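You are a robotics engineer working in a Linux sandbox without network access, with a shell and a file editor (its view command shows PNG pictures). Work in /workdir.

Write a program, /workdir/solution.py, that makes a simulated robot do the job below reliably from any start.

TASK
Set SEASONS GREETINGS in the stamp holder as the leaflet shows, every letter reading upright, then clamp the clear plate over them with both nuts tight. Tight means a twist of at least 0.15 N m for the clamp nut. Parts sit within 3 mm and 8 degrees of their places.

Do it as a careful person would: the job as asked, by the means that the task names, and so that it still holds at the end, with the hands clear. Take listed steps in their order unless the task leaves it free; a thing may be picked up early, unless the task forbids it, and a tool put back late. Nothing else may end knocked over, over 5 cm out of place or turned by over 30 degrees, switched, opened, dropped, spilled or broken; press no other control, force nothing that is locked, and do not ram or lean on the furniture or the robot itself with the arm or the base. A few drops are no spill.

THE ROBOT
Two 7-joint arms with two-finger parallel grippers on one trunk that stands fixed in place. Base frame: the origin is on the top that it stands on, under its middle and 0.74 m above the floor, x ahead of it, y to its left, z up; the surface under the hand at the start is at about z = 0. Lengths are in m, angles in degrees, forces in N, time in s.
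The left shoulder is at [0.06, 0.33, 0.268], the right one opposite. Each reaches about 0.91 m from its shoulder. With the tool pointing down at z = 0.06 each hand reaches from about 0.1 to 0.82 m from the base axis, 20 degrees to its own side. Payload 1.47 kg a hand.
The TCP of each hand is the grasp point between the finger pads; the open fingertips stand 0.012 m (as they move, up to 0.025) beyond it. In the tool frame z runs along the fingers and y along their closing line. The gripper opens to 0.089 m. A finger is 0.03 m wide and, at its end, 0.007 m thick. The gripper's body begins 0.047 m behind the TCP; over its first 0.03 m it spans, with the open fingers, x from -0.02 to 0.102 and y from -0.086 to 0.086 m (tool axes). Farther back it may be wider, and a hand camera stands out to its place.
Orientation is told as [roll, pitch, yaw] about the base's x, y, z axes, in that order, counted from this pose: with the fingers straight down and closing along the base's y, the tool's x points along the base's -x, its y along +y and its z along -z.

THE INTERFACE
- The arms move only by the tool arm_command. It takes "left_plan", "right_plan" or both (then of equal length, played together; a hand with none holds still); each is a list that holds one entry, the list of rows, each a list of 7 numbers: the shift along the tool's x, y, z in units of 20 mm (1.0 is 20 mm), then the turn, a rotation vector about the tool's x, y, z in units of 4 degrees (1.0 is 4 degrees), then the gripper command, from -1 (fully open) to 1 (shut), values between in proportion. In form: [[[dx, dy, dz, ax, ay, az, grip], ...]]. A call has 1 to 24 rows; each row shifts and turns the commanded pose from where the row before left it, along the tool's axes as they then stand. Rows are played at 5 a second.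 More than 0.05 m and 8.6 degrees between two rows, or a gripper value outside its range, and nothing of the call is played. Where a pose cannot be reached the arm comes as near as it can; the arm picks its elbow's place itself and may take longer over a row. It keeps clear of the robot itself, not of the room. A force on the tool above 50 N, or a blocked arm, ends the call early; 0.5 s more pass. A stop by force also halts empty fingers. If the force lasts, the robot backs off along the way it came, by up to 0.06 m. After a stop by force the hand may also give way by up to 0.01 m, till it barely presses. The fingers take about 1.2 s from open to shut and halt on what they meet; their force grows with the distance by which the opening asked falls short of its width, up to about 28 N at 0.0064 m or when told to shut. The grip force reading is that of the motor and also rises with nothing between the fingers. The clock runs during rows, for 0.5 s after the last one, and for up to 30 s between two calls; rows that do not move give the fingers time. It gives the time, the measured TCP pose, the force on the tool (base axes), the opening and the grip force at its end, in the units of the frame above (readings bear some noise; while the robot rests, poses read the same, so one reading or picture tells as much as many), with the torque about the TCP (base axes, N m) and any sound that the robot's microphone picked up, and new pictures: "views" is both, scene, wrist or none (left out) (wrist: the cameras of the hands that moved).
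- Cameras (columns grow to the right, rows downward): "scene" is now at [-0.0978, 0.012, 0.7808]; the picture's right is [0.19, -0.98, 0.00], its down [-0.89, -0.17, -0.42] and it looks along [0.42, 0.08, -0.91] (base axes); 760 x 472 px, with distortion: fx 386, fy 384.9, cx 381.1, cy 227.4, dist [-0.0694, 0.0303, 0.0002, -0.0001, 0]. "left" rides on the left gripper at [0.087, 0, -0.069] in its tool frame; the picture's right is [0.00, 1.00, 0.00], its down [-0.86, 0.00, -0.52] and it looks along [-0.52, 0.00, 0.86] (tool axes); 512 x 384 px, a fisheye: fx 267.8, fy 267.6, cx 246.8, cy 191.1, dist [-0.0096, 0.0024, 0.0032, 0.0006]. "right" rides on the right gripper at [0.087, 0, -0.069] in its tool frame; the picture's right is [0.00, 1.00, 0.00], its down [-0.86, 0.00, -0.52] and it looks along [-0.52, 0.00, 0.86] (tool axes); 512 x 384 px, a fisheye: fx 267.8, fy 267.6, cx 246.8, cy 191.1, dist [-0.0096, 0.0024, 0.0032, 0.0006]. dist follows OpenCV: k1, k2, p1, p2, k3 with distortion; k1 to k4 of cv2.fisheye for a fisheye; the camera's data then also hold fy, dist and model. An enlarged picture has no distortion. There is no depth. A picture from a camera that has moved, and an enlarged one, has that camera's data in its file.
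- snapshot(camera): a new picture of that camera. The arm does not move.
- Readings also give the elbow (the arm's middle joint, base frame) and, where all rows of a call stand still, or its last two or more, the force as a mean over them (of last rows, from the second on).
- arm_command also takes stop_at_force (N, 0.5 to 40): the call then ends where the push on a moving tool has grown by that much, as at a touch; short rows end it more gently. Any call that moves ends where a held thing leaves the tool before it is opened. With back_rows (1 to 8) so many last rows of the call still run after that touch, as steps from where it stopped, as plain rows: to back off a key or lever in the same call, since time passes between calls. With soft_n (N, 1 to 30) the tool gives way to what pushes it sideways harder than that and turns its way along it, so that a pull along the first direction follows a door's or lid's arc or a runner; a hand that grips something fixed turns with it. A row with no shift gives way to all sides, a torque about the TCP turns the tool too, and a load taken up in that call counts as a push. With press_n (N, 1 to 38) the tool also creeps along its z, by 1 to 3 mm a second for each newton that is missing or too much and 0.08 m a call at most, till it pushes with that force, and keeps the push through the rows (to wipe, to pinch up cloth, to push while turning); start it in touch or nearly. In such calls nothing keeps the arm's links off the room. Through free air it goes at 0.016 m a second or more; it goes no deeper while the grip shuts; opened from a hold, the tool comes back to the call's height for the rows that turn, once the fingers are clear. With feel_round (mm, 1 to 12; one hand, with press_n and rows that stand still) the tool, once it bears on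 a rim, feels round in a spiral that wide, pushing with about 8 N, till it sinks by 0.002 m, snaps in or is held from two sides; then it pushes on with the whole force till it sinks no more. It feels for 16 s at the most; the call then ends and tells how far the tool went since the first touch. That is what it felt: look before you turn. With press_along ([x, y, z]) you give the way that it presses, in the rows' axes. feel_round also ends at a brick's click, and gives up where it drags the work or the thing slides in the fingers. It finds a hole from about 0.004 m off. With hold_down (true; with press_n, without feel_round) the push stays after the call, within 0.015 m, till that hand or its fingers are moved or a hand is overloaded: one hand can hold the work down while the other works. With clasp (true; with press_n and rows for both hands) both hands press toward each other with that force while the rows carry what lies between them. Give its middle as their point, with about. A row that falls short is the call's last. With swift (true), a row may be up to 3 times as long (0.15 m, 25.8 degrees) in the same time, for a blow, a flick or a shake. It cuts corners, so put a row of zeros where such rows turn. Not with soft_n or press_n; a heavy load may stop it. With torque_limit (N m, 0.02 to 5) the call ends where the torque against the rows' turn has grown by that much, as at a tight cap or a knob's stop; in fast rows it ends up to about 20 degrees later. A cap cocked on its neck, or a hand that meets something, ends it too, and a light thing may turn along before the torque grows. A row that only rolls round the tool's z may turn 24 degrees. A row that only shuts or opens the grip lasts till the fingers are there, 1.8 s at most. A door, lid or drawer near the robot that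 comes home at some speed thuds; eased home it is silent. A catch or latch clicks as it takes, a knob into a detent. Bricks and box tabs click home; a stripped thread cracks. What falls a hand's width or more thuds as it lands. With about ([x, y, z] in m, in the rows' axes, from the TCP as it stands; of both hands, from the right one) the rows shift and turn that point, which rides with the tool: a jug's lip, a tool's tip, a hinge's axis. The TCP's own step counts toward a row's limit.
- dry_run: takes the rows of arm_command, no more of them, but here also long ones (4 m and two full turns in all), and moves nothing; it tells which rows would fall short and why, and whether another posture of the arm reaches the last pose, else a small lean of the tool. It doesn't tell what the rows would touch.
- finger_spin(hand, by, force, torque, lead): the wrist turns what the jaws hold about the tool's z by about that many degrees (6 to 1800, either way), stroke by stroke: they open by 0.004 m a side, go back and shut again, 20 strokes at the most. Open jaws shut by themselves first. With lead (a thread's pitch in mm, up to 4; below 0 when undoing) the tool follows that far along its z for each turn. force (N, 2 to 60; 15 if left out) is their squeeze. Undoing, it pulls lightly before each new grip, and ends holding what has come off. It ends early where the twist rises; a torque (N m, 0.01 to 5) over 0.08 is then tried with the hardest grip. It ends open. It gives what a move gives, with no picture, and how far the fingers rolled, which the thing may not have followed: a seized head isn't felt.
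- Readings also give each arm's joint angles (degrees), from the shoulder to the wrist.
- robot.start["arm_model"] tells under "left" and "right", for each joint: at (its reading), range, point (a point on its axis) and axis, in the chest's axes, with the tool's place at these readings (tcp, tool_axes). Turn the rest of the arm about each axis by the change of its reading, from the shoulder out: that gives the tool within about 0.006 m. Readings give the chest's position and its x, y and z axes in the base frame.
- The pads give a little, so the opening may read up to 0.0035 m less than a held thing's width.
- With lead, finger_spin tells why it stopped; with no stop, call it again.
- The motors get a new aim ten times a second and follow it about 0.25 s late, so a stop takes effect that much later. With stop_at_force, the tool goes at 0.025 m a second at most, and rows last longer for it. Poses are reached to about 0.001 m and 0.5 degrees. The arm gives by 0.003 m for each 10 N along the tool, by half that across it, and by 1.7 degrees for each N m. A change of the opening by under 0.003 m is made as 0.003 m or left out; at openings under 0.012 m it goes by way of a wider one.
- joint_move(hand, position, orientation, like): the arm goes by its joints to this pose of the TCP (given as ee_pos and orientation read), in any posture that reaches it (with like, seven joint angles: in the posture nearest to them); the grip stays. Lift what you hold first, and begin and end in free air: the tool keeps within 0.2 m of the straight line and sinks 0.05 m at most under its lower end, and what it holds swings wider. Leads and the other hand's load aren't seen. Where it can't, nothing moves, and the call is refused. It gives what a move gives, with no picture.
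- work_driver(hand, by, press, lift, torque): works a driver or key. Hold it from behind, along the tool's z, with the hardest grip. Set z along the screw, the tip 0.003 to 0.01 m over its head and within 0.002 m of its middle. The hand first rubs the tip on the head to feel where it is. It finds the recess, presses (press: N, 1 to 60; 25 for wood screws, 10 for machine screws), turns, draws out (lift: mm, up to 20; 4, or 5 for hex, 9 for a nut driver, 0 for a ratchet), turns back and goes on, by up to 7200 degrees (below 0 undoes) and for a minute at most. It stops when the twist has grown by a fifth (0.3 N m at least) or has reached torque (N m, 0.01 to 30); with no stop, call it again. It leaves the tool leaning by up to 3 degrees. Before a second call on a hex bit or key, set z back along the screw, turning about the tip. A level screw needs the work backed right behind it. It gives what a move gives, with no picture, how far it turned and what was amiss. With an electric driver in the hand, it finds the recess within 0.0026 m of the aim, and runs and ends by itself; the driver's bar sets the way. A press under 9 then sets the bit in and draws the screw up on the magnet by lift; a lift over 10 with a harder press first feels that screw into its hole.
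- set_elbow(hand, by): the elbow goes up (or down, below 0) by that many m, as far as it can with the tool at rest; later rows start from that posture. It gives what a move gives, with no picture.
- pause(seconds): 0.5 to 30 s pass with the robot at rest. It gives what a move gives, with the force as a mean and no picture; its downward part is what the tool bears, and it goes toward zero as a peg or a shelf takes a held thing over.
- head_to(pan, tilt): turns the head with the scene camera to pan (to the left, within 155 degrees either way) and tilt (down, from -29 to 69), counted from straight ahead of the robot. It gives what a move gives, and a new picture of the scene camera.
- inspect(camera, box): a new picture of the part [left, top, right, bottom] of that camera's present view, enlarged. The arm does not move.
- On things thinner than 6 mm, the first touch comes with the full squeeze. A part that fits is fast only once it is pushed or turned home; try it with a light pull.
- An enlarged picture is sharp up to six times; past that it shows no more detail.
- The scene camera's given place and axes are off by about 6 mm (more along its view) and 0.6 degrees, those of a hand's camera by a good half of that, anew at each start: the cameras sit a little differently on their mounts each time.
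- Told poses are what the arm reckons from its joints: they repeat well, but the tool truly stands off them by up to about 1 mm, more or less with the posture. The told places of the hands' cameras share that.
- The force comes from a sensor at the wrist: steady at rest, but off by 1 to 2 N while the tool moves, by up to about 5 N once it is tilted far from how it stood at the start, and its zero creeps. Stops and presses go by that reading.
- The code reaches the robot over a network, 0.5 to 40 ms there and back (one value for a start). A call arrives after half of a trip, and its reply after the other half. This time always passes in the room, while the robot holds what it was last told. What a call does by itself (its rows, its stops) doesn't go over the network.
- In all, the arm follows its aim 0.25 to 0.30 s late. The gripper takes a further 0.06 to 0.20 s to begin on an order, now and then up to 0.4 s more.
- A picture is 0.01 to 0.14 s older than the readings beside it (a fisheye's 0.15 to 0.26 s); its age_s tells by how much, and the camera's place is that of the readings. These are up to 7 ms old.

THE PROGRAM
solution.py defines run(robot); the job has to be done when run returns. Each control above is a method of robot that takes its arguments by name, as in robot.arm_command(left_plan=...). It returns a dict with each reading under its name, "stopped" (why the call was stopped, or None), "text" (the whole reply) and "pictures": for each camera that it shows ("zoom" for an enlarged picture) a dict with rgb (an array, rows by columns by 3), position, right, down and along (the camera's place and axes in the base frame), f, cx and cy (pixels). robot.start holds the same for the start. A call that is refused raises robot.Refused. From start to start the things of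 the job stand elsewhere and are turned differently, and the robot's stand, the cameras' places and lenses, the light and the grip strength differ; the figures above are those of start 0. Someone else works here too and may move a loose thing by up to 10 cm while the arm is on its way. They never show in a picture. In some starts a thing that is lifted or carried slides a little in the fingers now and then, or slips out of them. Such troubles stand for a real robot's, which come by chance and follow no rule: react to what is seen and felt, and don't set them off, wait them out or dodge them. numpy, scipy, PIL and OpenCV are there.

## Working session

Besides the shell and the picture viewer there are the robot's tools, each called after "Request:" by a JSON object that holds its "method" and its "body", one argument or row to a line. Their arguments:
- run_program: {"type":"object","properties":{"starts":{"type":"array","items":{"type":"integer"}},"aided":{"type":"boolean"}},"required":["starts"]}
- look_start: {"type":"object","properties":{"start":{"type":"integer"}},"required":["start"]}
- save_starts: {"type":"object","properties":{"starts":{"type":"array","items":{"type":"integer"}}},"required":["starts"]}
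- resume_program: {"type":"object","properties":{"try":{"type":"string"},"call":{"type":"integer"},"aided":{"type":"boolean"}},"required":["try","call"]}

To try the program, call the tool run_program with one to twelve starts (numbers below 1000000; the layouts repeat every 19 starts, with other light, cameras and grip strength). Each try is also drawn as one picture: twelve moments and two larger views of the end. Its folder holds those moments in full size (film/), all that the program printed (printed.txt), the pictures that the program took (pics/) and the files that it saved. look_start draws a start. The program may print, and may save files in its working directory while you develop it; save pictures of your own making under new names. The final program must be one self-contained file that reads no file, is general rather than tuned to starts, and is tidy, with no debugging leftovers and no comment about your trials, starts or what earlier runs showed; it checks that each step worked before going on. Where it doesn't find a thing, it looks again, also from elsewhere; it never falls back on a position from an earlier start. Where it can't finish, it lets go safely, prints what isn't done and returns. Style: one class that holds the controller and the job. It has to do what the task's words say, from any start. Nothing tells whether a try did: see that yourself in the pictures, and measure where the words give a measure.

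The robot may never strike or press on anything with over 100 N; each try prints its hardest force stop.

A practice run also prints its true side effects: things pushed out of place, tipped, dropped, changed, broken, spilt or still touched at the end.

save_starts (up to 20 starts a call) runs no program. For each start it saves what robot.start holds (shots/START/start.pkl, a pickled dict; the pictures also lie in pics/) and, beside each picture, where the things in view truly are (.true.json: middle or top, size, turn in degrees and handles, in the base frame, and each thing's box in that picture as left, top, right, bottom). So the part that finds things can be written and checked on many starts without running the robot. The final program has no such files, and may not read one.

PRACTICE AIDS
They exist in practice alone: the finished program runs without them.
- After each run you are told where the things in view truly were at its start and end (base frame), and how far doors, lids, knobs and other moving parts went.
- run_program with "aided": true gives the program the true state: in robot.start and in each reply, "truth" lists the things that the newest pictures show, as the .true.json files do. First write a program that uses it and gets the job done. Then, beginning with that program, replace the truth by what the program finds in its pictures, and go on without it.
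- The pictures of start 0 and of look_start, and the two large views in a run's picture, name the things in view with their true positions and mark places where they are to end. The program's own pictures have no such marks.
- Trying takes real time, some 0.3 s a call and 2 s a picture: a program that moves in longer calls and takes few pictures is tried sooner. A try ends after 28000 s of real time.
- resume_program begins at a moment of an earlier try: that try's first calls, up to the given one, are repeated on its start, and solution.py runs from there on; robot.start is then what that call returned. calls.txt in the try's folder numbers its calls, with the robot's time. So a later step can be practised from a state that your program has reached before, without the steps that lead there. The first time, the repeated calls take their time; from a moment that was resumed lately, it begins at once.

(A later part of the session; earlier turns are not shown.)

```bash
cd /workdir && cat dev/build.py && cat dev/tail.py && cat src/a_head.py src/b_geometry.py src/c_things.py
```

```text
# python3 dev/build.py [extra dev files...]  -> solution.py
import sys,glob
s=''.join(open(f).read() for f in sorted(glob.glob('/workdir/src/*.py')))
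for f in sys.argv[1:]: s+='\n\n'+open(f).read()
compile(s,'solution.py','exec')
open('/workdir/solution.py','w').write(s)
print(len(s.splitlines()),'lines')
# ---- development only
import time as _time, pickle as _pickle, json as _json, os as _os
np.set_printoptions(precision=2, suppress=True, linewidth=200)
_LOG = open('log.txt', 'w'); _N = [0]; _T0 = _time.time(); _JOB = [None]; _VIEWS = {}
def log(*a):
    j = _JOB[0]
    print('%6.1f' % (j.reading['clock'] if j else 0), '%5.0f' % (_time.time() - _T0), 'c%d' % _N[0], *a, file=_LOG, flush=True)
def ps(p): return '%s %s' % (np.round(p[:3, 3], 2), np.round(rotation_vector(p), 1))
def _wrap(name, after=None, before=None):
    f = getattr(StampJob, name, None)
    if f is None: return
    def g(self, *a, **k):
        _JOB[0] = self
        if before: before(self, *a, **k)
        try: r = f(self, *a, **k)
        except Mishap as e:
            if not getattr(e, 'told', 0): log('MISHAP in', name, e); e.told = 1
            raise
        if after: after(self, r, *a, **k)
        return r
    setattr(StampJob, name, g)
def _call(self, r, control, **k):
    _N[0] += 1
    if r.get('stopped'): log('  stopped', control, r['stopped'][:60] if 'as much as was asked' in r['stopped'] else r['stopped'], [self.reading[h + '_ft_force'] for h in HANDS])
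    if 'press_n' in k or control not in ('arm_command', 'inspect', 'joint_move', 'head_to', 'pause') or any(w in r['text'] for w in ('thud', 'crack', 'click', 'heard')): log('  text', ' | '.join(l for l in r['text'].split('\n') if not l.startswith(('left_', 'right_', 'chest', 'head pan', 'clock')))[:500])
    if getattr(self, 'leaflet', None) is not None and control != 'inspect':
        for h in HANDS:
            room = arm_room(self.arms[h], self.joints(h)[None], gripper_solids(20), self.jig @ ROOM_SOLIDS, 30).min()
            if room < 0: log('  NEAR WALL', h, round(room), self.joints(h))
    if r.get('truth'): self._truth = r['truth']
_wrap('call', _call)
def _look(self, v, camera, *a, **k):
    v.id = _N[0]
    _pickle.dump(SimpleNamespace(**{**vars(v), 'image': cv2.imencode('.jpg', v.image.astype(np.uint8), [1, 97])[1], 'camera': camera, 'tool': self.tool(camera) if camera in HANDS else None, 'jig': self.jig}), open('v%04d.pkl' % _N[0], 'wb'))
_wrap('look', _look)
def _swing(self, r, hand, pose, like):
    if not r: log('  REFUSED', hand, np.round(pose[:3, 3]), np.round(pose[:3, 2], 2), np.round(like), 'from', np.round(self.joints(hand)))
_wrap('swing', _swing)
def _glide(self, r, hand, target, **k):
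    log('  glide', hand, 'err', np.round((self.tool(hand) - target)[:3, 3], 1), np.round(rotation_vector(self.tool(hand) @ inverse(target)), 1), 'z %.1f' % self.tool(hand)[2, 3], 'F', self.reading[hand + '_ft_force'], 'w %.1f' % self.width(hand), '' if r else 'STOP')
_wrap('glide', _glide)
_wrap('travel', lambda self, r, hand, t: log('  travel', hand, np.round(t[:3, 3]), np.round(self.joints(hand))))
def _near(self, pose):
    tr = getattr(self, '_truth', None) or []
    if isinstance(tr, dict): tr = tr.get('things', [])
    c = moved(pose, (0, 0, -9.5))
    t = min(tr, key=lambda t: np.linalg.norm(np.array(t['centre']) * 1e3 - c), default=None)
    return '' if t is None else 'truth %s d%s yaw %s tilt %s' % (t['name'][-1], np.round(c - np.array(t['centre']) * 1e3, 1), t.get('yaw'), t.get('tilt'))
_wrap('measure', lambda self, r, hand, part: log('measure', part.kind, part.letter, ps(part.pose), 'tilt %.0f' % tilt(part.pose), _near(self, part.pose) if part.kind == 'peg' else ''))
_wrap('sight_held', lambda self, r, goal, *a: log('held', 'shift', ps(inverse(self.held.grip) @ self._g0), 'goal', np.round((r - goal)[:3, 3], 2), _near(self, self.tool(self.held.hand) @ inverse(self.held.grip))), lambda self, *a: setattr(self, '_g0', self.held.grip))
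def _plan(self, p, place):
    log('plan', place.letter or place.kind, None if p is None else (p.hand, p.part.letter, np.round(p.part.pose[:3, 3]).tolist(), 'tilt %.0f/%.0f' % (180 - tilt(p.part.pose @ p.grip), 180 - tilt(p.goal @ p.grip)), np.round(inverse(p.grip)[:3, 3], 1).tolist(), 'FINAL' if p.place else ('aside', np.round(p.goal[:3, 3]).tolist(), round(float(tilt(p.goal))))))
_wrap('plan_for', _plan)
_wrap('calibrate_hand', lambda self, r, hand: log('calib', hand, ps(self.mounts[hand]), 'jig', ps(r)))
_wrap('prepare', lambda self, r: log('prepared', ps(self.mounts['scene']), 'leaflet', ps(inverse(self.jig) @ self.leaflet @ inverse(LEAFLET_LEAN))))
_wrap('survey', lambda self, r: log('survey', ' '.join('%s(%.0f,%.0f,%.0f%s)' % (p.letter or p.kind, *p.pose[:3, 3], ' t%.0f' % tilt(p.pose) if tilt(p.pose) > 5 else '') for p in self.parts if not p.fixed)))
for _n in ('pick', 'put', 'fill', 'reach'): _wrap(_n)
_fit, _locate, _depth = fit_shape, locate, [0]
def _record(name, view, shape, r):
    if not _depth[0] and getattr(view, 'id', None) and view.image.shape[1] < 700:
        log('   ', name, 'v%d' % view.id, 'sup %.2f' % r[1], ps(r[0]))
        pts = seen_edges(shape, r[0], view.pose[:3, 3])[0]; pts = moved(r[0], pts)
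        _pickle.dump((view.id, project(view, pts[shows(view, pts)]).astype(np.float32), r[1]), open('fits.pkl', 'ab'))
def fit_shape(view, shape, *a, **k):
    r = _fit(view, shape, *a, **k); _record('fit', view, shape, r); return r
def locate(view, shape, *a, **k):
    _depth[0] += 1
    try: r = _locate(view, shape, *a, **k)
    finally: _depth[0] -= 1
    _record('locate', view, shape, r); return r
_init = StampJob.__init__
def _init2(self, robot):
    if 'arm_model' not in robot.start or len(robot.start.get('pictures') or {}) < 3:
        st = _pickle.load(open('/workdir/shots/0/start.pkl', 'rb'))
        class R:
            start = {**st, **{k: v for k, v in robot.pause(seconds=0.5).items() if k != 'pictures'}}
            def __getattr__(s, n): return getattr(robot, n)
        return _init(self, R())
    _init(self, robot)
StampJob.__init__ = _init2

def resumed(robot, run):
    import glob, re
    job = StampJob(robot); _JOB[0] = job
    D = glob.glob('/workdir/runs/%s*' % run)[0]
    if _os.path.exists(D + '/prepared.pkl'):
        job.mounts, job.jig, job.leaflet, job.lenses = _pickle.load(open(D + '/prepared.pkl', 'rb'))
    else:
        for f in sorted(glob.glob(D + '/v*.pkl'))[12:]:
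            v = _pickle.load(open(f, 'rb')); job.jig = v.jig
            if v.tool is not None: job.mounts[v.camera] = inverse(v.tool @ HAND_CAMERA) @ v.pose
        a = [np.array(t.split(), float) for t in re.findall(r'\[(.*?)\]', [l for l in open(D + '/log.txt') if ' prepared ' in l][0])]
        job.mounts['scene'] = frame(a[0], a[1]); job.leaflet = job.jig @ frame(a[2], a[3]) @ LEAFLET_LEAN
        job.lenses = {**job.lenses, **job.call('head_to', pan=0, tilt=62)['pictures']}
    _pickle.dump((job.mounts, job.jig, job.leaflet, job.lenses), open('prepared.pkl', 'wb')); job.prepared = True
    return job
def assume(job, count):
    for place in PLACES[:count]:
        job.parts.append(new_part(place.kind, job.jig @ place.pose, place.letter)); job.parts[-1].fixed = True
_wrap('prepare', lambda self, r: _pickle.dump((self.mounts, self.jig, self.leaflet, self.lenses), open('prepared.pkl', 'wb')))
_wrap('spin', lambda self, r, hand, by, **k: log('spin', hand, round(by), k, 'rolled', r, 'tool', ps(self.tool(hand)), 'T', self.reading[hand + '_torque'], 'F', self.reading[hand + '_ft_force']))
_wrap('recover', None, lambda self: log('RECOVER holds', self.holds()))
for _n in ('check_letters', 'tighten', 'work', 'insert'): _wrap(_n)
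_wrap('work', lambda self, r: log('DONE'))
_rl = read_letter
def read_letter(view, face, pictures, span):
    r = _rl(view, face, pictures, span)
    if (span == 8 or pictures is LETTERS_SQUARE) and r[2] < 0.9 and tilt(face) < 8: log('    read', r[0], '%.2f' % r[2], np.round((r[1] - face)[:2, 3], 1), round(float(angle(r[1], face))))
    return r
log('begin', _time.strftime('%H:%M:%S'))
"""Set SEASONS GREETINGS in the stamp holder and clamp the clear plate over the letters.

The head camera finds the holder and the loose parts.  Every part is then measured from close by
with a hand camera: before it is gripped, while it is held, and after it is let go.  A part that
can't go to its place as it lies is first set down upright on a free spot.

Lengths are in mm and angles in degrees.  A pose is a 4 x 4 matrix in the robot's base frame.
"""

import contextlib
import itertools
import math
from types import SimpleNamespace

import cv2
import numpy as np
from numpy.lib.stride_tricks import sliding_window_view
from scipy.optimize import least_squares
from scipy.spatial.transform import Rotation


# ------------------------------------------------------------------------------------ geometry

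NO_SOLIDS = np.zeros((0, 4, 4))


def frame(position=(0, 0, 0), turn=(0, 0, 0)):
    """A pose from a position and a rotation vector."""
    pose = np.eye(4)
    pose[:3, :3] = cv2.Rodrigues(np.radians(np.asarray(turn, float)))[0]
    pose[:3, 3] = position
    return pose


def from_axes(position, axes):
    """A pose from a position in m and its three axes, as the robot tells them."""
    pose = frame(np.multiply(position, 1000))
    pose[:3, :3] = Rotation.from_matrix(np.transpose(axes)).as_matrix()
    return pose


def inverse(pose):
    return np.linalg.inv(pose)


def moved(pose, points):
    return np.asarray(points, float) @ pose[:3, :3].T + pose[:3, 3]


def placed(pose, position):
    """The pose's axes at another position."""
    result = pose.copy()
    result[..., :3, 3] = position
    return result


def raised(pose, height):
    return frame((0, 0, height)) @ pose


def unit(vectors):
    return vectors / (np.linalg.norm(vectors, axis=-1, keepdims=True) + 1e-12)


def rotation_vector(pose):
    return np.degrees(Rotation.from_matrix(pose[..., :3, :3]).as_rotvec())


def distance(first, second):
    return np.linalg.norm(first[..., :3, 3] - second[..., :3, 3], axis=-1)


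def angle(first, second):
    """The angle between the axes of two poses."""
    cosine = (np.sum(first[..., :3, :3] * second[..., :3, :3], axis=(-2, -1)) - 1) / 2
    return np.degrees(np.arccos(np.clip(cosine, -1, 1)))


def tilt(pose):
    """The angle of a pose's z from straight up."""
    return np.degrees(np.arccos(np.clip(pose[..., 2, 2], -1, 1)))


def heading(pose):
    return math.degrees(math.atan2(pose[1, 0] - pose[0, 1], pose[0, 0] + pose[1, 1]))


def levelled(pose):
    return frame(pose[:3, 3], (0, 0, heading(pose)))


def squared(pose, most):
    """The pose turned by less than that so that one of its axes stands plumb, or None."""
    axis = pose[:3, np.argmax(np.abs(pose[2, :3]))]
    turn = np.degrees(np.cross(axis * np.sign(axis[2]), (0, 0, 1)))
    return placed(frame(turn=turn) @ pose, pose[:3, 3]) if np.linalg.norm(turn) < most else None


def between(first, second, share):
    """The pose that lies this share of the straight way from first to second."""
    turned = first @ frame(turn=share * rotation_vector(inverse(first) @ second))
    return placed(turned, (1 - share) * first[:3, 3] + share * second[:3, 3])


def leanings(step, most):
    """Turns that lean z evenly to all sides, by up to that much."""
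    turns = []
    for lean in np.arange(0, most + 1, step):
        count = max(1, round(360 * math.sin(math.radians(lean)) / step))
        turns += [frame(turn=(0, 0, way * 360 / count)) @ frame(turn=(lean, 0, 0))
                  for way in range(count)]
    return turns


def boxes(*ranges):
    """Solids from their x, y and z ranges, each as the map that takes the cube from -1 to 1 to it."""
    low, high = np.asarray(ranges, float).reshape(-1, 3, 2).transpose(2, 0, 1)
    return np.array([frame((a + b) / 2) @ np.diag([*np.abs(b - a) / 2, 1])
                     for a, b in zip(low, high)])


def octagon(x, y, radius, low, top):
    """Four boxes that together stand for an upright cylinder."""
    slab = boxes((-radius, radius, -0.414 * radius, 0.414 * radius, low, top))[0]
    return np.array([frame((x, y, 0), (0, 0, way)) @ slab for way in (0, 45, 90, 135)])


def grown(solids, margin):
    result = solids.copy()
    result[..., :3, :3] *= 1 + margin / np.linalg.norm(solids[..., :3, :3], axis=-2, keepdims=True)
    return result


def gaps(first, second):
    """How far pairs of boxes are apart along their best separating axis; below 0 they overlap."""
    edges = np.concatenate([first[:, :3, :3], second[:, :3, :3]], axis=2)
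    ways = unit(edges.transpose(0, 2, 1))
    crossed = np.cross(ways[:, :3, None], ways[:, None, 3:]).reshape(-1, 9, 3)
    axes = np.concatenate([ways, unit(crossed + 1e-6 * ways[:, :1])], axis=1)
    apart = np.abs(axes @ (first - second)[:, :3, 3:])[..., 0]
    return (apart - np.abs(axes @ edges).sum(axis=2)).max(axis=1)


def clearance(groups, fixed, most):
    """For each group of boxes, its least gap to the fixed boxes, counted up to a limit."""
    halves = np.linalg.norm(fixed[:, :3, :3], axis=1)
    radii = np.linalg.norm(groups[..., :3, :3], axis=(-2, -1))
    result = np.full(len(groups), float(most))
    for solid, half in zip(fixed, halves):
        outside = np.abs((groups[..., :3, 3] - solid[:3, 3]) @ (solid[:3, :3] / half)) - half
        group, member = np.nonzero(np.linalg.norm(np.maximum(outside, 0), axis=2) - radii < most)
        if len(group):
            near = groups[group, member]
            np.minimum.at(result, group, gaps(near, np.broadcast_to(solid, near.shape)))
    return result


def hidden(points, eye, solids):
    """Which of the points does one of the boxes hide from the eye?"""
    if not len(solids):
        return np.zeros(len(points), bool)
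    to_cube = inverse(solids)
    start = to_cube[:, :3, :3] @ points.T + to_cube[:, :3, 3:]
    ray = to_cube[:, :3, :3] @ (eye - points).T + 1e-12
    near, far = (-1 - start) / ray, (1 - start) / ray
    enters, leaves = np.minimum(near, far).max(axis=1), np.maximum(near, far).min(axis=1)
    return ((enters < leaves) & (leaves > 0) & (enters < 1)).any(axis=0)


# -------------------------------------------------------------------------------------- shapes
# A shape is a table of edge samples and the boxes that may hide them.  Each row holds a point, the
# edge's direction, the normals of the two faces that meet there, the radius that it is rounded
# by, and 1 if it shows only as an outline.

def edge_rows(start, end, spacing, first=(0, 0, 1), second=(0, 0, 1), radius=0.0, smooth=0):
    start, end = np.asarray(start, float), np.asarray(end, float)
    count = max(1, round(np.linalg.norm(end - start) / spacing))
    shares = (np.arange(count)[:, None] + 1.0) / (count + 1)
    rest = [*unit(end - start), *first, *second, radius, smooth]
    return np.hstack([start + shares * (end - start), np.tile(rest, (count, 1))])


def loop_edges(corners, height, spacing):
    """A closed line that is drawn on a level face."""
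< truncated lines 302-327 >
...                *(out if rim else (0, 0, facing)), 0, 0])
    return np.array(rows)


def side_edges(foot, radius, height, spacing, count=36):
    """The outline of an upright cylinder."""
    step, rows = np.pi / count, []
    for turn in np.arange(count) * 2 * step:
        first, out, second = (np.array([math.cos(t), math.sin(t), 0])
                              for t in (turn - step, turn, turn + step))
        start = np.asarray(foot) + radius * out
        rows.append(edge_rows(start, start + (0, 0, height), spacing, first, second, smooth=1))
    return np.vstack(rows)


def seen_edges(shape, pose, eye):
    """The points and directions, in the shape's frame, of the edges that show from an eye."""
    edges, solids = shape
    eye = (eye - pose[:3, 3]) @ pose[:3, :3]
    sight = unit(eye - edges[:, :3])
    first, second = (np.sum(edges[:, k:k + 3] * sight, axis=1) > 0 for k in (6, 9))
    shown = (first != second) | (first & (edges[:, 13] == 0))
    edges, sight, outline = edges[shown], sight[shown], (first != second)[shown]
    corner = unit(edges[:, 6:9] + edges[:, 9:12])
    across = unit(np.cross(edges[:, 3:6], sight))
    across *= np.sign(np.sum(across * corner, axis=1))[:, None]
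    points = edges[:, :3] + edges[:, 12:13] * np.where(outline[:, None], across, corner)
    shown = ~hidden(points, eye, solids)
    return points[shown], edges[shown, 3:6]


# ---------------------------------------------------------------------------------- the things

# The letters' outlines in tenths of a mm, to the right and up from the middle of a peg's face.
OUTLINES = {
    "A": "-13,51 -49,-51 -29,-51 -19,-25 19,-25 29,-51 49,-51 13,51; 0,35 14,-9 -14,-9",
    "E": "-40,51 -40,-51 43,-51 43,-35 -19,-35 -19,-8 36,-8 36,8 -19,8 -19,35 40,35 40,51",
    "G": "20,51 -7,53 -22,48 -39,36 -49,10 -49,-9 -38,-36 -20,-50 -3,-53 21,-52 51,-35 51,2 7,2 "
         "7,-13 32,-13 32,-29 9,-37 -7,-36 -25,-19 -28,-5 -27,13 -14,32 11,36 30,21 49,27 37,44",
    "I": "-11,51 -11,-51 11,-51 11,51",
    "N": "-43,51 -43,-51 -24,-51 -24,27 18,-51 43,-51 43,51 24,51 24,-27 -18,51",
    "O": "0,53 -22,49 -41,35 -51,10 -51,-10 -41,-35 -22,-49 0,-53 22,-49 41,-35 51,-10 51,10 41,35 "
         "22,49; -9,36 9,36 25,23 30,0 25,-23 9,-36 -9,-36 -25,-23 -30,0 -25,23",
    "R": "-44,51 -44,-51 -23,-51 -23,-12 3,-12 27,-51 50,-51 23,-8 35,-2 44,12 44,29 33,46 17,51; "
         "-23,35 8,35 22,28 23,14 10,4 -23,4",
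    "S": "-24,49 -40,34 -41,20 -33,4 -23,-1 18,-12 23,-20 22,-30 13,-36 -7,-37 -18,-33 -26,-23 "
         "-45,-26 -33,-46 -13,-53 12,-53 33,-46 43,-29 43,-15 39,-6 24,5 -15,16 -20,21 -20,29 "
         "-11,37 4,38 16,33 21,24 40,27 34,43 15,52 -7,53",
    "T": "-43,51 -43,35 -11,35 -11,-51 11,-51 11,35 43,35 43,51",
}
GLYPHS = {letter: [np.array([pair.split(",") for pair in loop.split()], float)[:, ::-1] * (0.1012, -0.1012)
                   for loop in text.split(";")] for letter, text in OUTLINES.items()}

# The jig's frame lies on the table under the holder's middle, with x away from the robot.
MAT_TOP, RACK_TOP, HOLDER_TOP = 10.0, 27.0, 32.0
PEG_SEAT, PLATE_SEAT, NUT_SEAT = 40.0, 53.0, 61.0
SOCKETS = [(letter, x, 10 * (len(word) - 1) - 20 * index)
           for word, x in (("SEASONS", 21), ("GREETINGS", -21)) for index, letter in enumerate(word)]
ROW_ENDS = np.array([[(x, side * (y + beyond), HOLDER_TOP) for x, y in ((21, 60), (-21, 80)) for side in (1, -1)]
                     for beyond in (0, 20)])
STUDS, STUD_TOP = (110, -110), 62.0
PITCH = 1.0
FULL_TWIST, TEST_TWIST = 0.26, 0.2      # N m: what a nut is tightened with, and what it then has to withstand
PLATE_REST = (-110, 0, 22)
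RACK_HOLES = [(x, side * y) for x in (-45, 10, 65) for y in (177, 225, 273) for side in (1, -1)][:-2]
RACK_SPOTS = [(x, side * y, RACK_TOP) for x in (-17.5, 37.5) for y in (201, 249) for side in (1, -1)]
MAT_SPOTS = [(x, y, MAT_TOP) for x in range(-135, 100, 10) for y in range(-295, 296, 10)]
FLOORS = boxes(
    (-700, 400, -700, 900, -50, 0),                                         # table
    (-160, 120, -320, 320, 0, MAT_TOP),                                     # mat
    (-42, 42, -129, 129, 0, HOLDER_TOP),                                    # holder
    *[(-58, 78, side * 161, side * 288, 0, RACK_TOP) for side in (1, -1)])  # racks
RAILS = boxes(*[(-136, -84, side * 75, side * 83, 0, 17) for side in (1, -1)])
CORNER_STOPS = boxes(*[(i * 18, i * 42, j * 105, j * 129, MAT_TOP, 23) for i in (1, -1) for j in (1, -1)])
JIG_SOLIDS = np.vstack([FLOORS, RAILS, boxes(*[(-3, 3, y - 3, y + 3, 0, STUD_TOP) for y in STUDS])])
ROOM_SOLIDS = boxes(
    (350, 400, -700, 900, 0, 1200),                                         # back wall
    (-700, 400, -640, -590, 0, 1200),                                       # right wall
    (30, 350, 500, 900, 0, 120))                                            # tub
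HOLDER_SHAPE = (np.vstack([square_edges(x, y, 5.75, 5.75, HOLDER_TOP - 0.9, 4) for _, x, y in SOCKETS]
                          + [square_edges(0, 0, 37, 124, HOLDER_TOP, 6)]), ())

# The leaflet's frame lies in the middle of its lower edge, with z out of the page and x up it.
LEAFLET_LEAN = frame(turn=(0, -58, 0))
LEAFLET_SOLIDS = boxes((-30, 300, -215, 215, -170, 0))
LEAFLET_SHAPE = (square_edges(150, 0, 150, 214, 0, 8), ())

# A peg's frame lies in the middle of its head, with z out of the letter and x up the letter.
# A nut's frame lies in the middle of its knurl, with z away from its collar.
# The plate's frame lies in the middle of its upper face.
PEG_SOLIDS = boxes((-8.04, 8.04, -8.04, 8.04, -7.8, 8.04), (-5.5, 5.5, -5.5, 5.5, -25, -7),
                   (-4.7, 4.7, -4.7, 4.7, -27, -24))
PEG_SHAPE = (np.vstack([box_edges(solid, 2, radius) for solid, radius in zip(PEG_SOLIDS, (0.6, 0.3, 0.1))]),
             grown(PEG_SOLIDS, -0.35))
LETTER_SHAPES = {letter: (np.vstack([PEG_SHAPE[0]] + [loop_edges(loop, 8.04, 1.5) for loop in loops]),
                          PEG_SHAPE[1]) for letter, loops in GLYPHS.items()}
NUT_SOLIDS = boxes((-12.4, 12.4, -5, 5, -5, 5), (-5, 5, -12.4, 12.4, -5, 5), (-9.5, 9.5, -9.5, 9.5, -5, 5),
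                   (-6.5, 6.5, -6.5, 6.5, -8, -5))
NUT_SHAPE = (np.vstack([ring_edges((0, 0, 5), 11.8, 36, 1, True), ring_edges((0, 0, 5), 3.3, 14),
                        ring_edges((0, 0, -5), 11.8, 36, -1, True), ring_edges((0, 0, -8), 3.3, 14, -1),
                        ring_edges((0, 0, -8), 8, 24, -1, True), side_edges((0, 0, -4), 12.3, 8, 2)]),
             octagon(0, 0, 10.5, -4.6, 4.6))
PLATE_SOLIDS = boxes((-8.85, 8.85, -54.9, 54.9, 0.2, 21.6), (-31, 31, -124, 124, -5, 0))
HANDLE_SHAPE = (box_edges(PLATE_SOLIDS[0], 3, 2.5, smooth=1), grown(PLATE_SOLIDS[:1], -1.2))
PLATE_SHAPE = (np.vstack([HANDLE_SHAPE[0], square_edges(0, 0, 30.7, 124.2, -0.5, 8)]
                         + [ring_edges((0, y, -0.5), 3.8, 24) for y in STUDS]), HANDLE_SHAPE[1])


# ------------------------------------------------------------------------------------ the grip

HANDS = ("left", "right")
FINGERTIP, FINGER_HALF, WIDEST = 24.5, 15.0, 89.0
TOOL_DOWN = frame(turn=(0, 180, 0))
HAND_CAMERA = frame((87, 0, -69), (0, -31.2, 0)) @ frame(turn=(0, 0, 90))
PARKED = {"left": frame((300, 380, 440), (0, 0, 180)) @ TOOL_DOWN,
          "right": frame((300, -350, 440), (0, 0, 180)) @ TOOL_DOWN}
STILL = (0, 0, 0, 0, 0, 0)
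PLAY = 10           # how much wider than a part the fingers open
STANDOFF = 45       # how far the hand stays back to look at a part
TRUNK_SOLIDS = np.vstack([
    boxes((-58, 58, -58, 58, 0, 65), (-95, 78, -32, 32, 70, 115), (-95, 20, -40, 40, 0, 800)),    # mast
    *[octagon(60, y, radius, 0, top) for y in (330, -330) for radius, top in ((66, 14), (52, 215))]])  # columns
SHOULDER_SOLIDS = boxes(*[(-60, 120, side * 185, side * 395, 215, 380) for side in (1, -1)])
BODY_SOLIDS = np.vstack([TRUNK_SOLIDS, SHOULDER_SOLIDS])
# Till the room is known, a wall is taken to stand close beside the parked right arm.
UNSEEN_ROOM = boxes((-700, 900, -900, 900, -50, 0), (-700, 900, -900, -480, 0, 1200))


def gripper_solids(width, play=0):
    """The fingers as they open by the play, their links, the body and the camera, in the tool's frame."""
    inner = (width + play) / 2
    fingers = [(-half, half, side * width / 2, side * (inner + thickness), back, front) for side in (1, -1)
               for half, thickness, back, front in ((15.5, 7, -16, FINGERTIP), (12, 13, -30, 17))]
    return boxes(*fingers, (-15, 15, -inner - 56, inner + 56, -75, -20), (-26, 26, -58, 58, -80, -44),
                 (-43, 43, -58, 58, -190, -75), (-62, -30, -30, 30, -126, -78),
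                 (30, 114, -20, 20, -190, -62))


def grip_table(faces, leans, shifts, depths, avoided=NO_SOLIDS):
    """Ways to hold a part: the tool's pose on it, its width, and how well the pads cover it.

    Each face pair is told by a pose between them with y across, its distance, and its half sizes.
    The fingers keep out of the avoided boxes.
    """
    rows = []
    ticks = np.array([(x, 0, z) for x in np.linspace(-0.9, 0.9, 7) for z in np.linspace(-0.9, 0.9, 7)])
    spots = np.array(list(itertools.product(shifts, depths)), float)
    offsets = np.array([frame((shift, 0, depth - FINGERTIP)) for shift, depth in spots])
    for family, ((middle, width, half), lean) in enumerate(itertools.product(faces, leans)):
        turn = frame(turn=(0, lean, 0)) @ TOOL_DOWN
        face, tools = moved(inverse(turn), ticks * half), middle @ turn @ offsets
        rooms = clearance(tools[:, None] @ gripper_solids(width), avoided, 1)
        for (shift, depth), tool, room in zip(spots, tools, rooms):
            covered = np.mean((np.abs(face[:, 0] - shift) < FINGER_HALF - 1) & (face[:, 2] < depth - 0.5))
            if covered > 0.3 and room > 0:
                rows.append((tool, width, covered - 0.01 * abs(shift) - 0.015 * max(depth - 4, 0), family))
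    return SimpleNamespace(**dict(zip(("poses", "widths", "holds", "families"), map(np.array, zip(*rows)))))


ALL_ROUND = np.arange(-180, 180, 7.5)
HEAD_FACES = [(frame(turn=(0, 0, way)), 16.0, (8, 0, 8)) for way in (0, 90, 180, 270)]
STEM_FACES = [(frame((0, 0, -20), (0, 0, way)), 11.0, (5.5, 0, 7)) for way in (0, 90, 180, 270)]
END_FACES = [(frame((0, 0, -9.5), (way, 0, 0)), 35.0, (5, 0, 5)) for way in (90, -90)]
PEG_SPOTS = (-12, -9, -6, 0, 6, 9, 12), (0.5, 2, 4, 6, 9)
NUT_FACES = [(frame(turn=(0, 0, way)), 24.5, (5, 0, 5)) for way in range(0, 360, 15)]
FLAT_FACES = [(frame((0, 0, -1.5), (way, 0, 0)), 13.0, (7, 0, 7)) for way in (90, -90)]
NUT_SPOTS = (-12.5, -11, -8, -4, 0, 4, 8, 11, 12.5), (1, 2, 3.5, 5.5)
HANDLE_FACES = [(frame(turn=(0, 0, way)) @ frame((0, 0, 11)), 18.0, (14, 0, 10)) for way in (90, 270)]
OVER_PLATE = raised(PLATE_SOLIDS[1:], 2.7)

# What is known of each kind of part:
#   foot        the height of its frame when it stands upright
#   lying       poses from which it comes to lie on its side or upside down
#   turns       the turns about its z that leave its body the same
#   entry       how far it sinks into its place
#   caught      how high over its seat it is when its place surely holds it
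#   leeway      the shift and turn within which it counts as being in its place
#   push        the force in N that it is lowered with
#   marks       points that a close picture of it has to show
#   inside      points that have its own colour from any side
#   seats       where the jig may hold it
#   lookout     where, counted from over its place, it is best seen in the fingers
#   grips       all ways to hold it; fine_grips are those that are good for setting it in its place
KINDS = {
    "peg": SimpleNamespace(
        solids=PEG_SOLIDS, shape=PEG_SHAPE, foot=27.0, turns=range(0, 360, 90),
        lying=[frame((9, 0, 8), (0, 90, 0)), frame((0, 0, 8), (0, 180, 0))],
        entry=HOLDER_TOP + 27 - PEG_SEAT, caught=14.0, leeway=(2.5, 8), push=7,
        marks=[(0, 0, -9)], lookout=(0, 0, 0),
        inside=np.array(list(itertools.product((-3, 3), (-3, 3), (-4, -9, -14, -18, -22)))),
        seats=[(x, y, PEG_SEAT) for _, x, y in SOCKETS] + [(x, y, 41) for x, y in RACK_HOLES],
        grips=grip_table(HEAD_FACES + STEM_FACES + END_FACES, ALL_ROUND, *PEG_SPOTS,
                         boxes((-7.7, 7.7, -7.7, 7.7, -9.5, 7.7))),
        fine_grips=grip_table(HEAD_FACES, (-15, -7.5, 0, 7.5, 15), *PEG_SPOTS)),
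    "nut": SimpleNamespace(
        solids=NUT_SOLIDS, shape=NUT_SHAPE, foot=8.0, turns=range(0, 360, 15),
        lying=[frame((5, 0, 12.4), (0, 90, 0)), frame((5, 0, 13.3), (0, 105, 0)), frame((0, 0, 5), (0, 180, 0))],
        entry=STUD_TOP + 8 - NUT_SEAT, caught=7.6, leeway=(10, 20), push=3,
        marks=[(0, 0, 0)], lookout=(0, 0, 0),
        inside=ring_edges((0, 0, 0), 9, 20)[:, :3],
        seats=[(0, y, NUT_SEAT) for y in STUDS],
        grips=grip_table(NUT_FACES + FLAT_FACES, ALL_ROUND, *NUT_SPOTS),
        fine_grips=grip_table(NUT_FACES, (0,), (0,), (3, 5.5))),
    "plate": SimpleNamespace(
        solids=PLATE_SOLIDS, shape=PLATE_SHAPE,
        entry=STUD_TOP + 5 - PLATE_SEAT, caught=9.0, leeway=(3.5, 8), push=7,
        marks=[(0, 90, 0), (0, -90, 0)], lookout=(-70, 0, 0),
        inside=np.array(list(itertools.product((-4, 4), range(-48, 49, 6), (12,)))),
        grips=grip_table(HANDLE_FACES, np.arange(-45, 46, 7.5), (0,), (-3, 0, 3, 6.5), OVER_PLATE),
        fine_grips=grip_table([(pose @ frame((-15, 0, 0)), *rest) for pose, *rest in HANDLE_FACES],
                              (0, 7.5, 15), (0,), (3, 6.5), OVER_PLATE)),
}


def new_part(kind, pose, letter=None):
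    return SimpleNamespace(kind=kind, pose=pose, letter=letter, fixed=False)


def shape_of(part):
    return LETTER_SHAPES.get(part.letter, KINDS[part.kind].shape)


def middle_of(part):
    return moved(part.pose, KINDS[part.kind].marks).mean(axis=0)


def solids_of(part):
    return part.pose @ KINDS[part.kind].solids


def opaque_solids(kind):
    return PLATE_SOLIDS[:1] if kind == "plate" else KINDS[kind].solids[:3]


def corners_of(solids):
    cube = np.array([(*corner, 1) for corner in itertools.product((-1, 1), repeat=3)])
    return (cube @ solids.transpose(0, 2, 1))[..., :3]


# Where the parts belong in the jig's frame, in the leaflet's order.
LETTER_PLACES = [new_part("peg", frame((x, y, PEG_SEAT)), letter) for letter, x, y in SOCKETS]
PLATE_PLACE = new_part("plate", frame((0, 0, PLATE_SEAT)))
NUT_PLACES = [new_part("nut", frame((0, y, NUT_SEAT))) for y in STUDS]
PLACES = [*LETTER_PLACES, PLATE_PLACE, *NUT_PLACES]


def right_turns(place):
    """The turns about z that leave a part looking the same."""
    if place.kind == "nut":
        return range(0, 360, 15)
    return (0, 180) if place.letter in (None, "I", "N", "O") else (0,)


def floor_under(jig, points):
    """The height of the table, mat, holder or rack under each point."""
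    local = moved(inverse(jig), points)[..., None, :2]
    inside = np.all(np.abs(local - FLOORS[:, :2, 3]) < FLOORS[:, (0, 1), (0, 1)], axis=-1)
    return np.max(inside * (FLOORS[:, 2, 2] + FLOORS[:, 2, 3]), axis=-1)
```

```bash
cd /workdir && cat src/d_pictures.py && sed -n 1,200p src/d_search.py
```

```text
# ------------------------------------------------------------------------------------ pictures
# A view is a pinhole picture: its image, the camera's pose, focal length f and centre, the boxes
# that block its sight, and the jig's pose.

REACHES = (2.5, 1.8, 1.2, 0.8, 0.6)     # how far the rounds of a fit look for edges


def camera_pose(picture):
    return from_axes(picture["position"], [picture[axis] for axis in ("right", "down", "along")])


def changed(record, **values):
    return SimpleNamespace(**{**vars(record), **values})


def project(view, points):
    local = (np.asarray(points, float) - view.pose[:3, 3]) @ view.pose[:3, :3]
    return local[..., :2] / np.maximum(local[..., 2:], 1.0) * view.f + view.centre


def along_sight(view, point, height):
    """The point at that height which the view shows at the same pixel."""
    eye = view.pose[:3, 3]
    return eye + (point - eye) * (height - eye[2]) / (point[2] - eye[2])


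def point_at(view, pixel, height):
    ahead = moved(view.pose, np.append((pixel - view.centre) / view.f, 1.0))
    return along_sight(view, ahead, height)


def pixel_size(view, point):
    return float((point - view.pose[:3, 3]) @ view.pose[:3, 2]) / view.f


def in_picture(view, pixels, margin=2):
    height, width = view.image.shape[:2]
    return np.all((pixels > margin) & (pixels < (width - 1 - margin, height - 1 - margin)), axis=-1)


def shows(view, points):
    return in_picture(view, project(view, points)) & ~hidden(points, view.pose[:3, 3], view.blockers)


def without(view, solids):
    """The view with what these boxes cover painted out."""
    image = view.image.copy()
    for corners in corners_of(solids):
        outline = cv2.convexHull(np.clip(project(view, corners), -1e4, 1e4).astype(np.int32))
        cv2.fillConvexPoly(image, outline, (np.nan,) * 3)
    return changed(view, image=image, blockers=np.vstack([view.blockers, solids]))


def colours_at(image, pixels):
    grid = pixels.astype(np.float32).reshape(len(pixels), -1, 2)
    values = cv2.remap(image, grid[..., 0], grid[..., 1], cv2.INTER_LINEAR, borderMode=cv2.BORDER_REPLICATE)
    return values.reshape(pixels.shape[:-1] + image.shape[2:])


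def plane_points(pose, half, step):
    """A grid on a pose's xy plane; as in a picture from above, rows run along -x, columns along -y."""
    x, y = (np.arange(round(h / step), -round(h / step) - 1, -1) * step for h in half)
    return moved(pose, np.stack(np.broadcast_arrays(x[:, None], y[None], 0.0), axis=-1))


def flattened(view, points):
    """The picture as it falls on a grid of points."""
    pixels = project(view, points)
    row, column = len(pixels) // 2, pixels.shape[1] // 2
    stride = np.linalg.norm(pixels[row, column] - pixels[row, column - 1])
    image = cv2.GaussianBlur(view.image, (0, 0), 0.4 * stride) if stride > 1.5 else view.image
    return colours_at(image, pixels)


def find_edges(view, points, directions, reach):
    """The picture's edge nearest to each point: its pixel, its normal and how far it is trusted."""
    size = pixel_size(view, points.mean(axis=0))
    reach = max(reach / size, 1.5)
    step = max(0.5, reach / 12, 0.12 / size)
    pixels = project(view, points)
    tangents = unit(project(view, points + 0.1 * directions) - pixels)
    normals = tangents[:, ::-1] * (1, -1)
    count = math.ceil(reach / step) + 3
    offsets = np.arange(-count, count + 1) * step
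    line = pixels[:, None] + normals[:, None] * offsets[:, None]
    spread = max(1.0, 0.3 / size)
    profile = sum(colours_at(view.image, line + tangents[:, None] * spread * k) for k in (-1, 0, 1))
    profile = np.log(profile / 3 + 20)
    slope = np.linalg.norm(profile[:, 4:] + profile[:, 3:-1] - profile[:, 1:-3] - profile[:, :-4], axis=2) / 2
    slope = np.nan_to_num(slope)
    inner, offsets = slope[:, 1:-1], offsets[3:-3]
    peaks = (inner >= slope[:, 2:]) & (inner >= slope[:, :-2])
    best = np.argmax(peaks * np.sqrt(np.minimum(inner, 0.4)) * np.exp(-(offsets / reach) ** 2), axis=1)
    rows = np.arange(len(points))
    before, at, after = slope[rows, best], slope[rows, best + 1], slope[rows, best + 2]
    fraction = np.clip(0.5 * (before - after) / (before - 2 * at + after - 1e-9), -1, 1)
    found = pixels + normals * (offsets[best] + step * fraction)[:, None]
    return found, normals, np.clip((at * peaks[rows, best] - 0.015) / 0.06, 0, 1)


def match_edges(view, shape, pose, reach):
    """The share of a shape that the view shows, those points, and the picture's edges nearest to them."""
    points, directions = seen_edges(shape, pose, view.pose[:3, 3])
    shown = shows(view, moved(pose, points))
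    if shown.sum() < 12:
        return None
    points, directions = points[shown], directions[shown] @ pose[:3, :3].T
    return (shown.mean(), points, *find_edges(view, moved(pose, points), directions, reach))


def fit_shape(view, shape, pose, reaches, sigmas, anchor=None, axes=np.eye(4)):
    """Lay a shape's edges on those of a view.

    The sigmas tell how far the shape may shift along and turn about the given axes, counted from
    the anchor.  Gives the pose and its support: the share of the shape's edges that the picture bears
    out, in the direction where that share is least.
    """
    anchor = pose if anchor is None else anchor
    eye, camera = view.pose[:3, 3], view.pose[:3, :3]
    size = pixel_size(view, pose[:3, 3])
    noise = 0.12 + 0.4 * size
    stiffness = np.kron(np.eye(2), axes[:3, :3].T) / np.asarray(sigmas, float)[:, None]
    for reach in reaches:
        matches = match_edges(view, shape, pose, reach)
        if matches is None:
            return pose, 0.0
        share, points, found, normals, trust = matches
        for _ in range(3):
            world = moved(pose, points)
            local = (world - eye) @ camera
            error = np.sum((project(view, world) - found) * normals, axis=1) * size
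            slant = -np.sum(normals * local[:, :2], axis=1) / local[:, 2]
            pull = np.column_stack([normals, slant]) @ camera.T * (view.f * size / local[:, 2:])
            jacobian = np.hstack([pull, np.radians(np.cross(world - pose[:3, 3], pull))])
            weight = trust / (1 + (error / max(noise, reach / 3)) ** 2) / (2 * noise) ** 2
            strain = stiffness @ np.r_[(pose - anchor)[:3, 3], rotation_vector(pose @ inverse(anchor))]
            step = -np.linalg.solve(jacobian.T * weight @ jacobian + stiffness.T @ stiffness,
                                    jacobian.T @ (weight * error) + stiffness.T @ strain)
            pose = placed(frame(turn=step[3:]) @ pose, pose[:3, 3] + step[:3])
    borne = trust * np.exp(-(error / (2 * noise)) ** 2)
    weakest = np.linalg.eigvals(np.linalg.solve(normals.T @ normals + 1e-3 * np.eye(2),
                                                normals.T * borne @ normals)).real.min()
    return pose, float(weakest * min(1, 0.25 + share))


def calibrate(views, shape, seen_poses, pose, mount_sigmas, pose_sigmas):
    """How a camera sits on its mount, and the shape's pose, from where each view alone shows the shape."""
    sigmas = np.r_[mount_sigmas, pose_sigmas, np.full(3 * len(views), 0.05)]

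    def solution(values):
        return frame(values[:3], values[3:6]), pose @ frame(values[6:9], values[9:12])

    def errors(values, matches):
        mount, place = solution(values)
        result = [values / sigmas]
        for view, shift, (_, points, found, normals, trust) in zip(views, values[12:].reshape(-1, 3), matches):
            camera = changed(view, pose=frame(shift) @ view.pose @ mount)
            miss = np.sum((project(camera, moved(place, points)) - found) * normals, axis=1)
            result.append(trust * miss)
        return np.concatenate(result)

    values = np.zeros(len(sigmas))
    for loss, reach in (("linear", 0.8), ("soft_l1", 1.5), ("soft_l1", 0.8)):
        matches = [match_edges(view, shape, seen, reach) for view, seen in zip(views, seen_poses)]
        values = least_squares(errors, values, loss=loss, x_scale=sigmas, max_nfev=40, args=(matches,)).x
        mount, place = solution(values)
        seen_poses = [view.pose @ inverse(frame(shift) @ view.pose @ mount) @ place
                      for view, shift in zip(views, values[12:].reshape(-1, 3))]
    return solution(values)


# ------------------------------------------------------------------------------ finding things

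def hues(image):
    """How red and how yellow each pixel is."""
    logs = np.log(cv2.GaussianBlur(image, (0, 0), 1.0) + 4)
    return logs[..., 0] - logs[..., 1], logs[..., 1] - logs[..., 2]


def coloured_like(kind, image):
    red, yellow = hues(image)
    if kind == "glare":
        return (red < 0.08) & (yellow > 0.06) & (image[..., 1] > 200)
    if kind == "nut":
        return (yellow - red > 0.36) & (red > -0.06) & (red < 0.6)
    if kind == "peg":
        return (red > 0) & (yellow > 0.08) & (yellow < 0.75) & (yellow > red - 0.02)
    return (red > 0.17) & (red < 0.62) & (yellow > 0.05) & (yellow < red + 0.04)


def patches(mask, least):
    """The pixels (column, row) of each connected patch of a mask that has that many."""
    count, labels, stats, _ = cv2.connectedComponentsWithStats(mask.astype(np.uint8))
    found = []
    for label in range(1, count):
        left, top, width, height, area = stats[label]
        if area >= least:
            found.append(np.argwhere(labels[top:top + height, left:left + width] == label)[:, ::-1] + (left, top))
    return found


def resampled(view, point, size, half):
    """The part of a view that lies round a point, with pixels of the given size."""
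    scale = pixel_size(view, point) / size
    image = cv2.GaussianBlur(view.image, (0, 0), 0.4 / scale) if scale < 0.7 else view.image
    shift = np.asarray(half) - scale * project(view, point)
    image = cv2.warpAffine(image, np.c_[scale * np.eye(2), shift], (2 * half[0] + 1, 2 * half[1] + 1),
                           borderMode=cv2.BORDER_REPLICATE)
    return changed(view, image=image, f=view.f * scale, centre=view.centre * scale + shift)


def edge_evidence(image):
    """For eight directions of an edge's normal: how clearly each pixel has such an edge, from 0 to 1."""
    logs = np.log(image + 20)
    right, down = (cv2.Sobel(logs, cv2.CV_32F, *order) / 8 for order in ((1, 0), (0, 1)))
    slopes = np.array([np.linalg.norm(right * math.cos(turn) + down * math.sin(turn), axis=2)
                       for turn in np.arange(8) * np.pi / 8])
    return np.nan_to_num(np.clip((slopes - 1.2 * np.roll(slopes, 4, axis=0) - 0.012) / 0.05, 0, 1))


def search(view, shape, poses, span, kind=None, count=4):
    """Shift each of the poses across the line of sight; gives those whose edges then match best."""
    eye, centre = view.pose[:3, 3], poses[0][:3, 3]
    half = math.ceil(1.3 * np.linalg.norm(shape[0][:, :3], axis=1).max()) + span + 2
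    small = resampled(view, centre, 1.0, (half, half))
    maps = [0.5 * (layer + cv2.dilate(layer, np.ones((3, 3)))) - 0.45 for layer in edge_evidence(small.image)]
    maps.append(coloured_like(kind, small.image) - np.float32(1))
    windows = sliding_window_view(np.array(maps), (2 * span + 1, 2 * span + 1), axis=(1, 2))
    inside = KINDS[kind].inside if kind else np.zeros((0, 3))
    found = []
    for pose in poses:
        points, directions = seen_edges(shape, pose, eye)
        world = moved(pose, np.vstack([points, inside]))
        pixels = project(small, world)
        along = project(small, moved(pose, points + directions)) - pixels[:len(points)]
        layers = np.r_[np.round(np.arctan2(along[:, 0], -along[:, 1]) * 8 / np.pi) % 8, [8] * len(inside)]
        corners = np.clip(np.round(pixels) - span, 0, 2 * (half - span))
        layers, columns, rows = np.c_[layers, corners][shows(view, world)].astype(int).T
        scores = windows[layers, rows, columns].sum(axis=0)
        shift = np.array(np.unravel_index(np.argmax(scores), scores.shape))[::-1] - span
        shift = view.pose[:3, :2] @ shift * pixel_size(small, pose[:3, 3])
        found.append((scores.max(), frame(shift) @ pose))
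    return [pose for _, pose in sorted(found, key=lambda entry: -entry[0])[:count]]


def best_of(fits):
    return max(fits, key=lambda fit: fit[1])


def clearly_better(first, second, margin):
    """The second fit if its support is higher by that much, else the first."""
    return second if second[1] > first[1] + margin else first


def locate(view, shape, poses, span, sigmas, kind=None, count=4, **prior):
    """The best fit of a shape near some poses, and its support."""
    return best_of(fit_shape(view, shape, pose, REACHES, sigmas, **prior)
                   for pose in search(view, shape, poses, span, kind, count))


def turned_about(pose, turns):
    return [pose @ frame(turn=(0, 0, turn)) for turn in turns]


def brown_bars(view, height, length):
    """The poses, with y along them, of the brown patches that are about that long."""
    mask = cv2.morphologyEx(coloured_like("plate", view.image).astype(np.uint8), cv2.MORPH_OPEN, np.ones((3, 3)))
    found = []
    for pixels in patches(mask, 300):
        outline = cv2.convexHull(pixels)[:, 0]
        points = np.array([point_at(view, pixel, height)[:2] for pixel in outline], np.float32)
        middle, sides, turn = cv2.minAreaRect(points)
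        if 0.8 * length < max(sides) < 1.3 * length and min(sides) < 0.5 * length:
            turn = (turn + 90 * (sides[0] > sides[1]) + 90) % 180 - 90
            found.append(frame((*middle, 0), (0, 0, turn)))
    return found


def row_contrast(view, jig):
    """How much darker the view is at the rows' last sockets than one pitch beyond them."""
    points = moved(jig, ROW_ENDS)
    socket, wood = np.log(colours_at(cv2.GaussianBlur(view.image[..., 0], (0, 0), 1), project(view, points)) + 10)
    shown = shows(view, points[0]) & shows(view, points[1])
    return np.sum((wood - socket) * shown) / max(shown.sum(), 1)


def fit_holder(view, guess):
    """The jig's pose near a guess, and its support.  Only the rows' ends tell fits one socket apart."""
    sigmas = (9, 9, 6, 0.7, 0.7, 5)
    poses = [pose for height in (0, -4, 4, -8, 8)
             for pose in turned_about(raised(guess, height), (0, -1.5, 1.5, -3, 3))]
    pose, _ = locate(view, HOLDER_SHAPE, poses, 32, sigmas)
    pose = max((pose @ frame((0, shift, 0)) for shift in (-20, 0, 20)), key=lambda jig: row_contrast(view, jig))
    return fit_shape(view, HOLDER_SHAPE, pose, REACHES, sigmas, anchor=levelled(pose))


def find_holder(view, guesses):
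    """The jig's pose as this view alone shows it, or None."""
    for guess in guesses:
        pose, support = fit_holder(view, guess)
        for _ in range(2):
            pose, support = best_of([(pose, support), fit_holder(view, levelled(pose))])
        if support > 0.5 and row_contrast(view, pose) > 0.5:
            return pose
    return None


def find_leaflet(view, jig):
    """The leaflet's pose, from where its white meets the table's wood, or None."""
    wood = np.clip(sum(hues(view.image)), 0.2, 0.45)
    rim = np.array([(0, y, -1, 0) for y in range(-200, 201, 20)]
                   + [(x, 214 * side, 0, side) for x in range(10, 111, 10) for side in (1, -1)], float)
    outer, inner = (np.array([(*(row[:2] + away * row[2:]), 0, 1) for row in rim]) for away in (4, -4))
    shifts = np.array([frame((x, y, 1)) for x in range(120, 221, 2) for y in range(-150, 151, 3)])
    best, found = 0.1, None
    for turn in np.arange(-9, 9.1, 0.75):
        poses = jig @ shifts @ frame(turn=(0, 0, turn)) @ LEAFLET_LEAN
        outside, inside = (colours_at(wood, project(view, (poses @ points.T)[:, :3].transpose(0, 2, 1)))
                           for points in (outer, inner))
        scores = (outside - inside).mean(axis=1)
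        if scores.max() > best:
            best, found = scores.max(), poses[np.argmax(scores)]
    if found is not None:
        found, _ = fit_shape(view, LEAFLET_SHAPE, found, (4, 3, 2), (5, 5, 0.1, 0.1, 0.5, 2))
    return found


def standardised(rows):
    return unit(rows - rows.mean(axis=-1, keepdims=True))


def letter_pictures(step, turns):
    """Every letter at every turn as flattened() would show it, cut to the disc that any turn leaves on a face."""
    half = round(7.5 / step)
    disc = np.hypot(*np.ogrid[-half:half + 1, -half:half + 1]) * step < 7.3
    rows = []
    for loops, turn in itertools.product(GLYPHS.values(), turns):
        fine = np.ones((8 * half + 4, 8 * half + 4), np.float32)
        spin = frame(turn=(0, 0, turn))[:2, :2]
        cv2.fillPoly(fine, [np.round((4 * half + 1.5 - 4 / step * loop @ spin.T)[:, ::-1] * 16).astype(np.int32)
                            for loop in loops], 0, shift=4)
        rows.append(cv2.GaussianBlur(cv2.resize(fine, disc.shape, interpolation=cv2.INTER_AREA), (0, 0), 0.6)[disc])
    return SimpleNamespace(step=step, half=half, disc=disc, rows=standardised(np.array(rows)),
                           names=list(itertools.product(GLYPHS, turns)))


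LETTERS_ANY_WAY = letter_pictures(0.5, range(0, 360, 5))
LETTERS_SQUARE = letter_pictures(0.2, range(0, 360, 90))


def read_letter(view, face, pictures, span):
    """The letter near a level face's middle: its name, the pose of its peg and how well it matches."""
    reach = (pictures.half + span) * pictures.step
    grey = flattened(view, plane_points(face, (reach, reach), pictures.step)).mean(axis=2)
    windows = sliding_window_view(grey, pictures.disc.shape)[:, :, pictures.disc]
    scores = standardised(windows) @ pictures.rows.T
    row, column, index = np.unravel_index(np.argmax(scores), scores.shape)
    letter, turn = pictures.names[index]
    shift = (span - row) * pictures.step, (span - column) * pictures.step
    return letter, face @ frame((*shift, -8), (0, 0, turn)), float(scores.max())


def point_on_floor(view, pixel):
    """The middle of a small part at a pixel, on the holder or a rack if it shows these, else on the mat."""
    points = [point_at(view, pixel, level + 5) for level in (HOLDER_TOP, RACK_TOP, MAT_TOP)]
    return next((point for point in points if floor_under(view.jig, point) > point[2] - 6), points[-1])


def find_standing_pegs(view):
    height = MAT_TOP + 35
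    size = pixel_size(view, point_at(view, np.array(view.image.shape[1::-1]) / 2, height))
```

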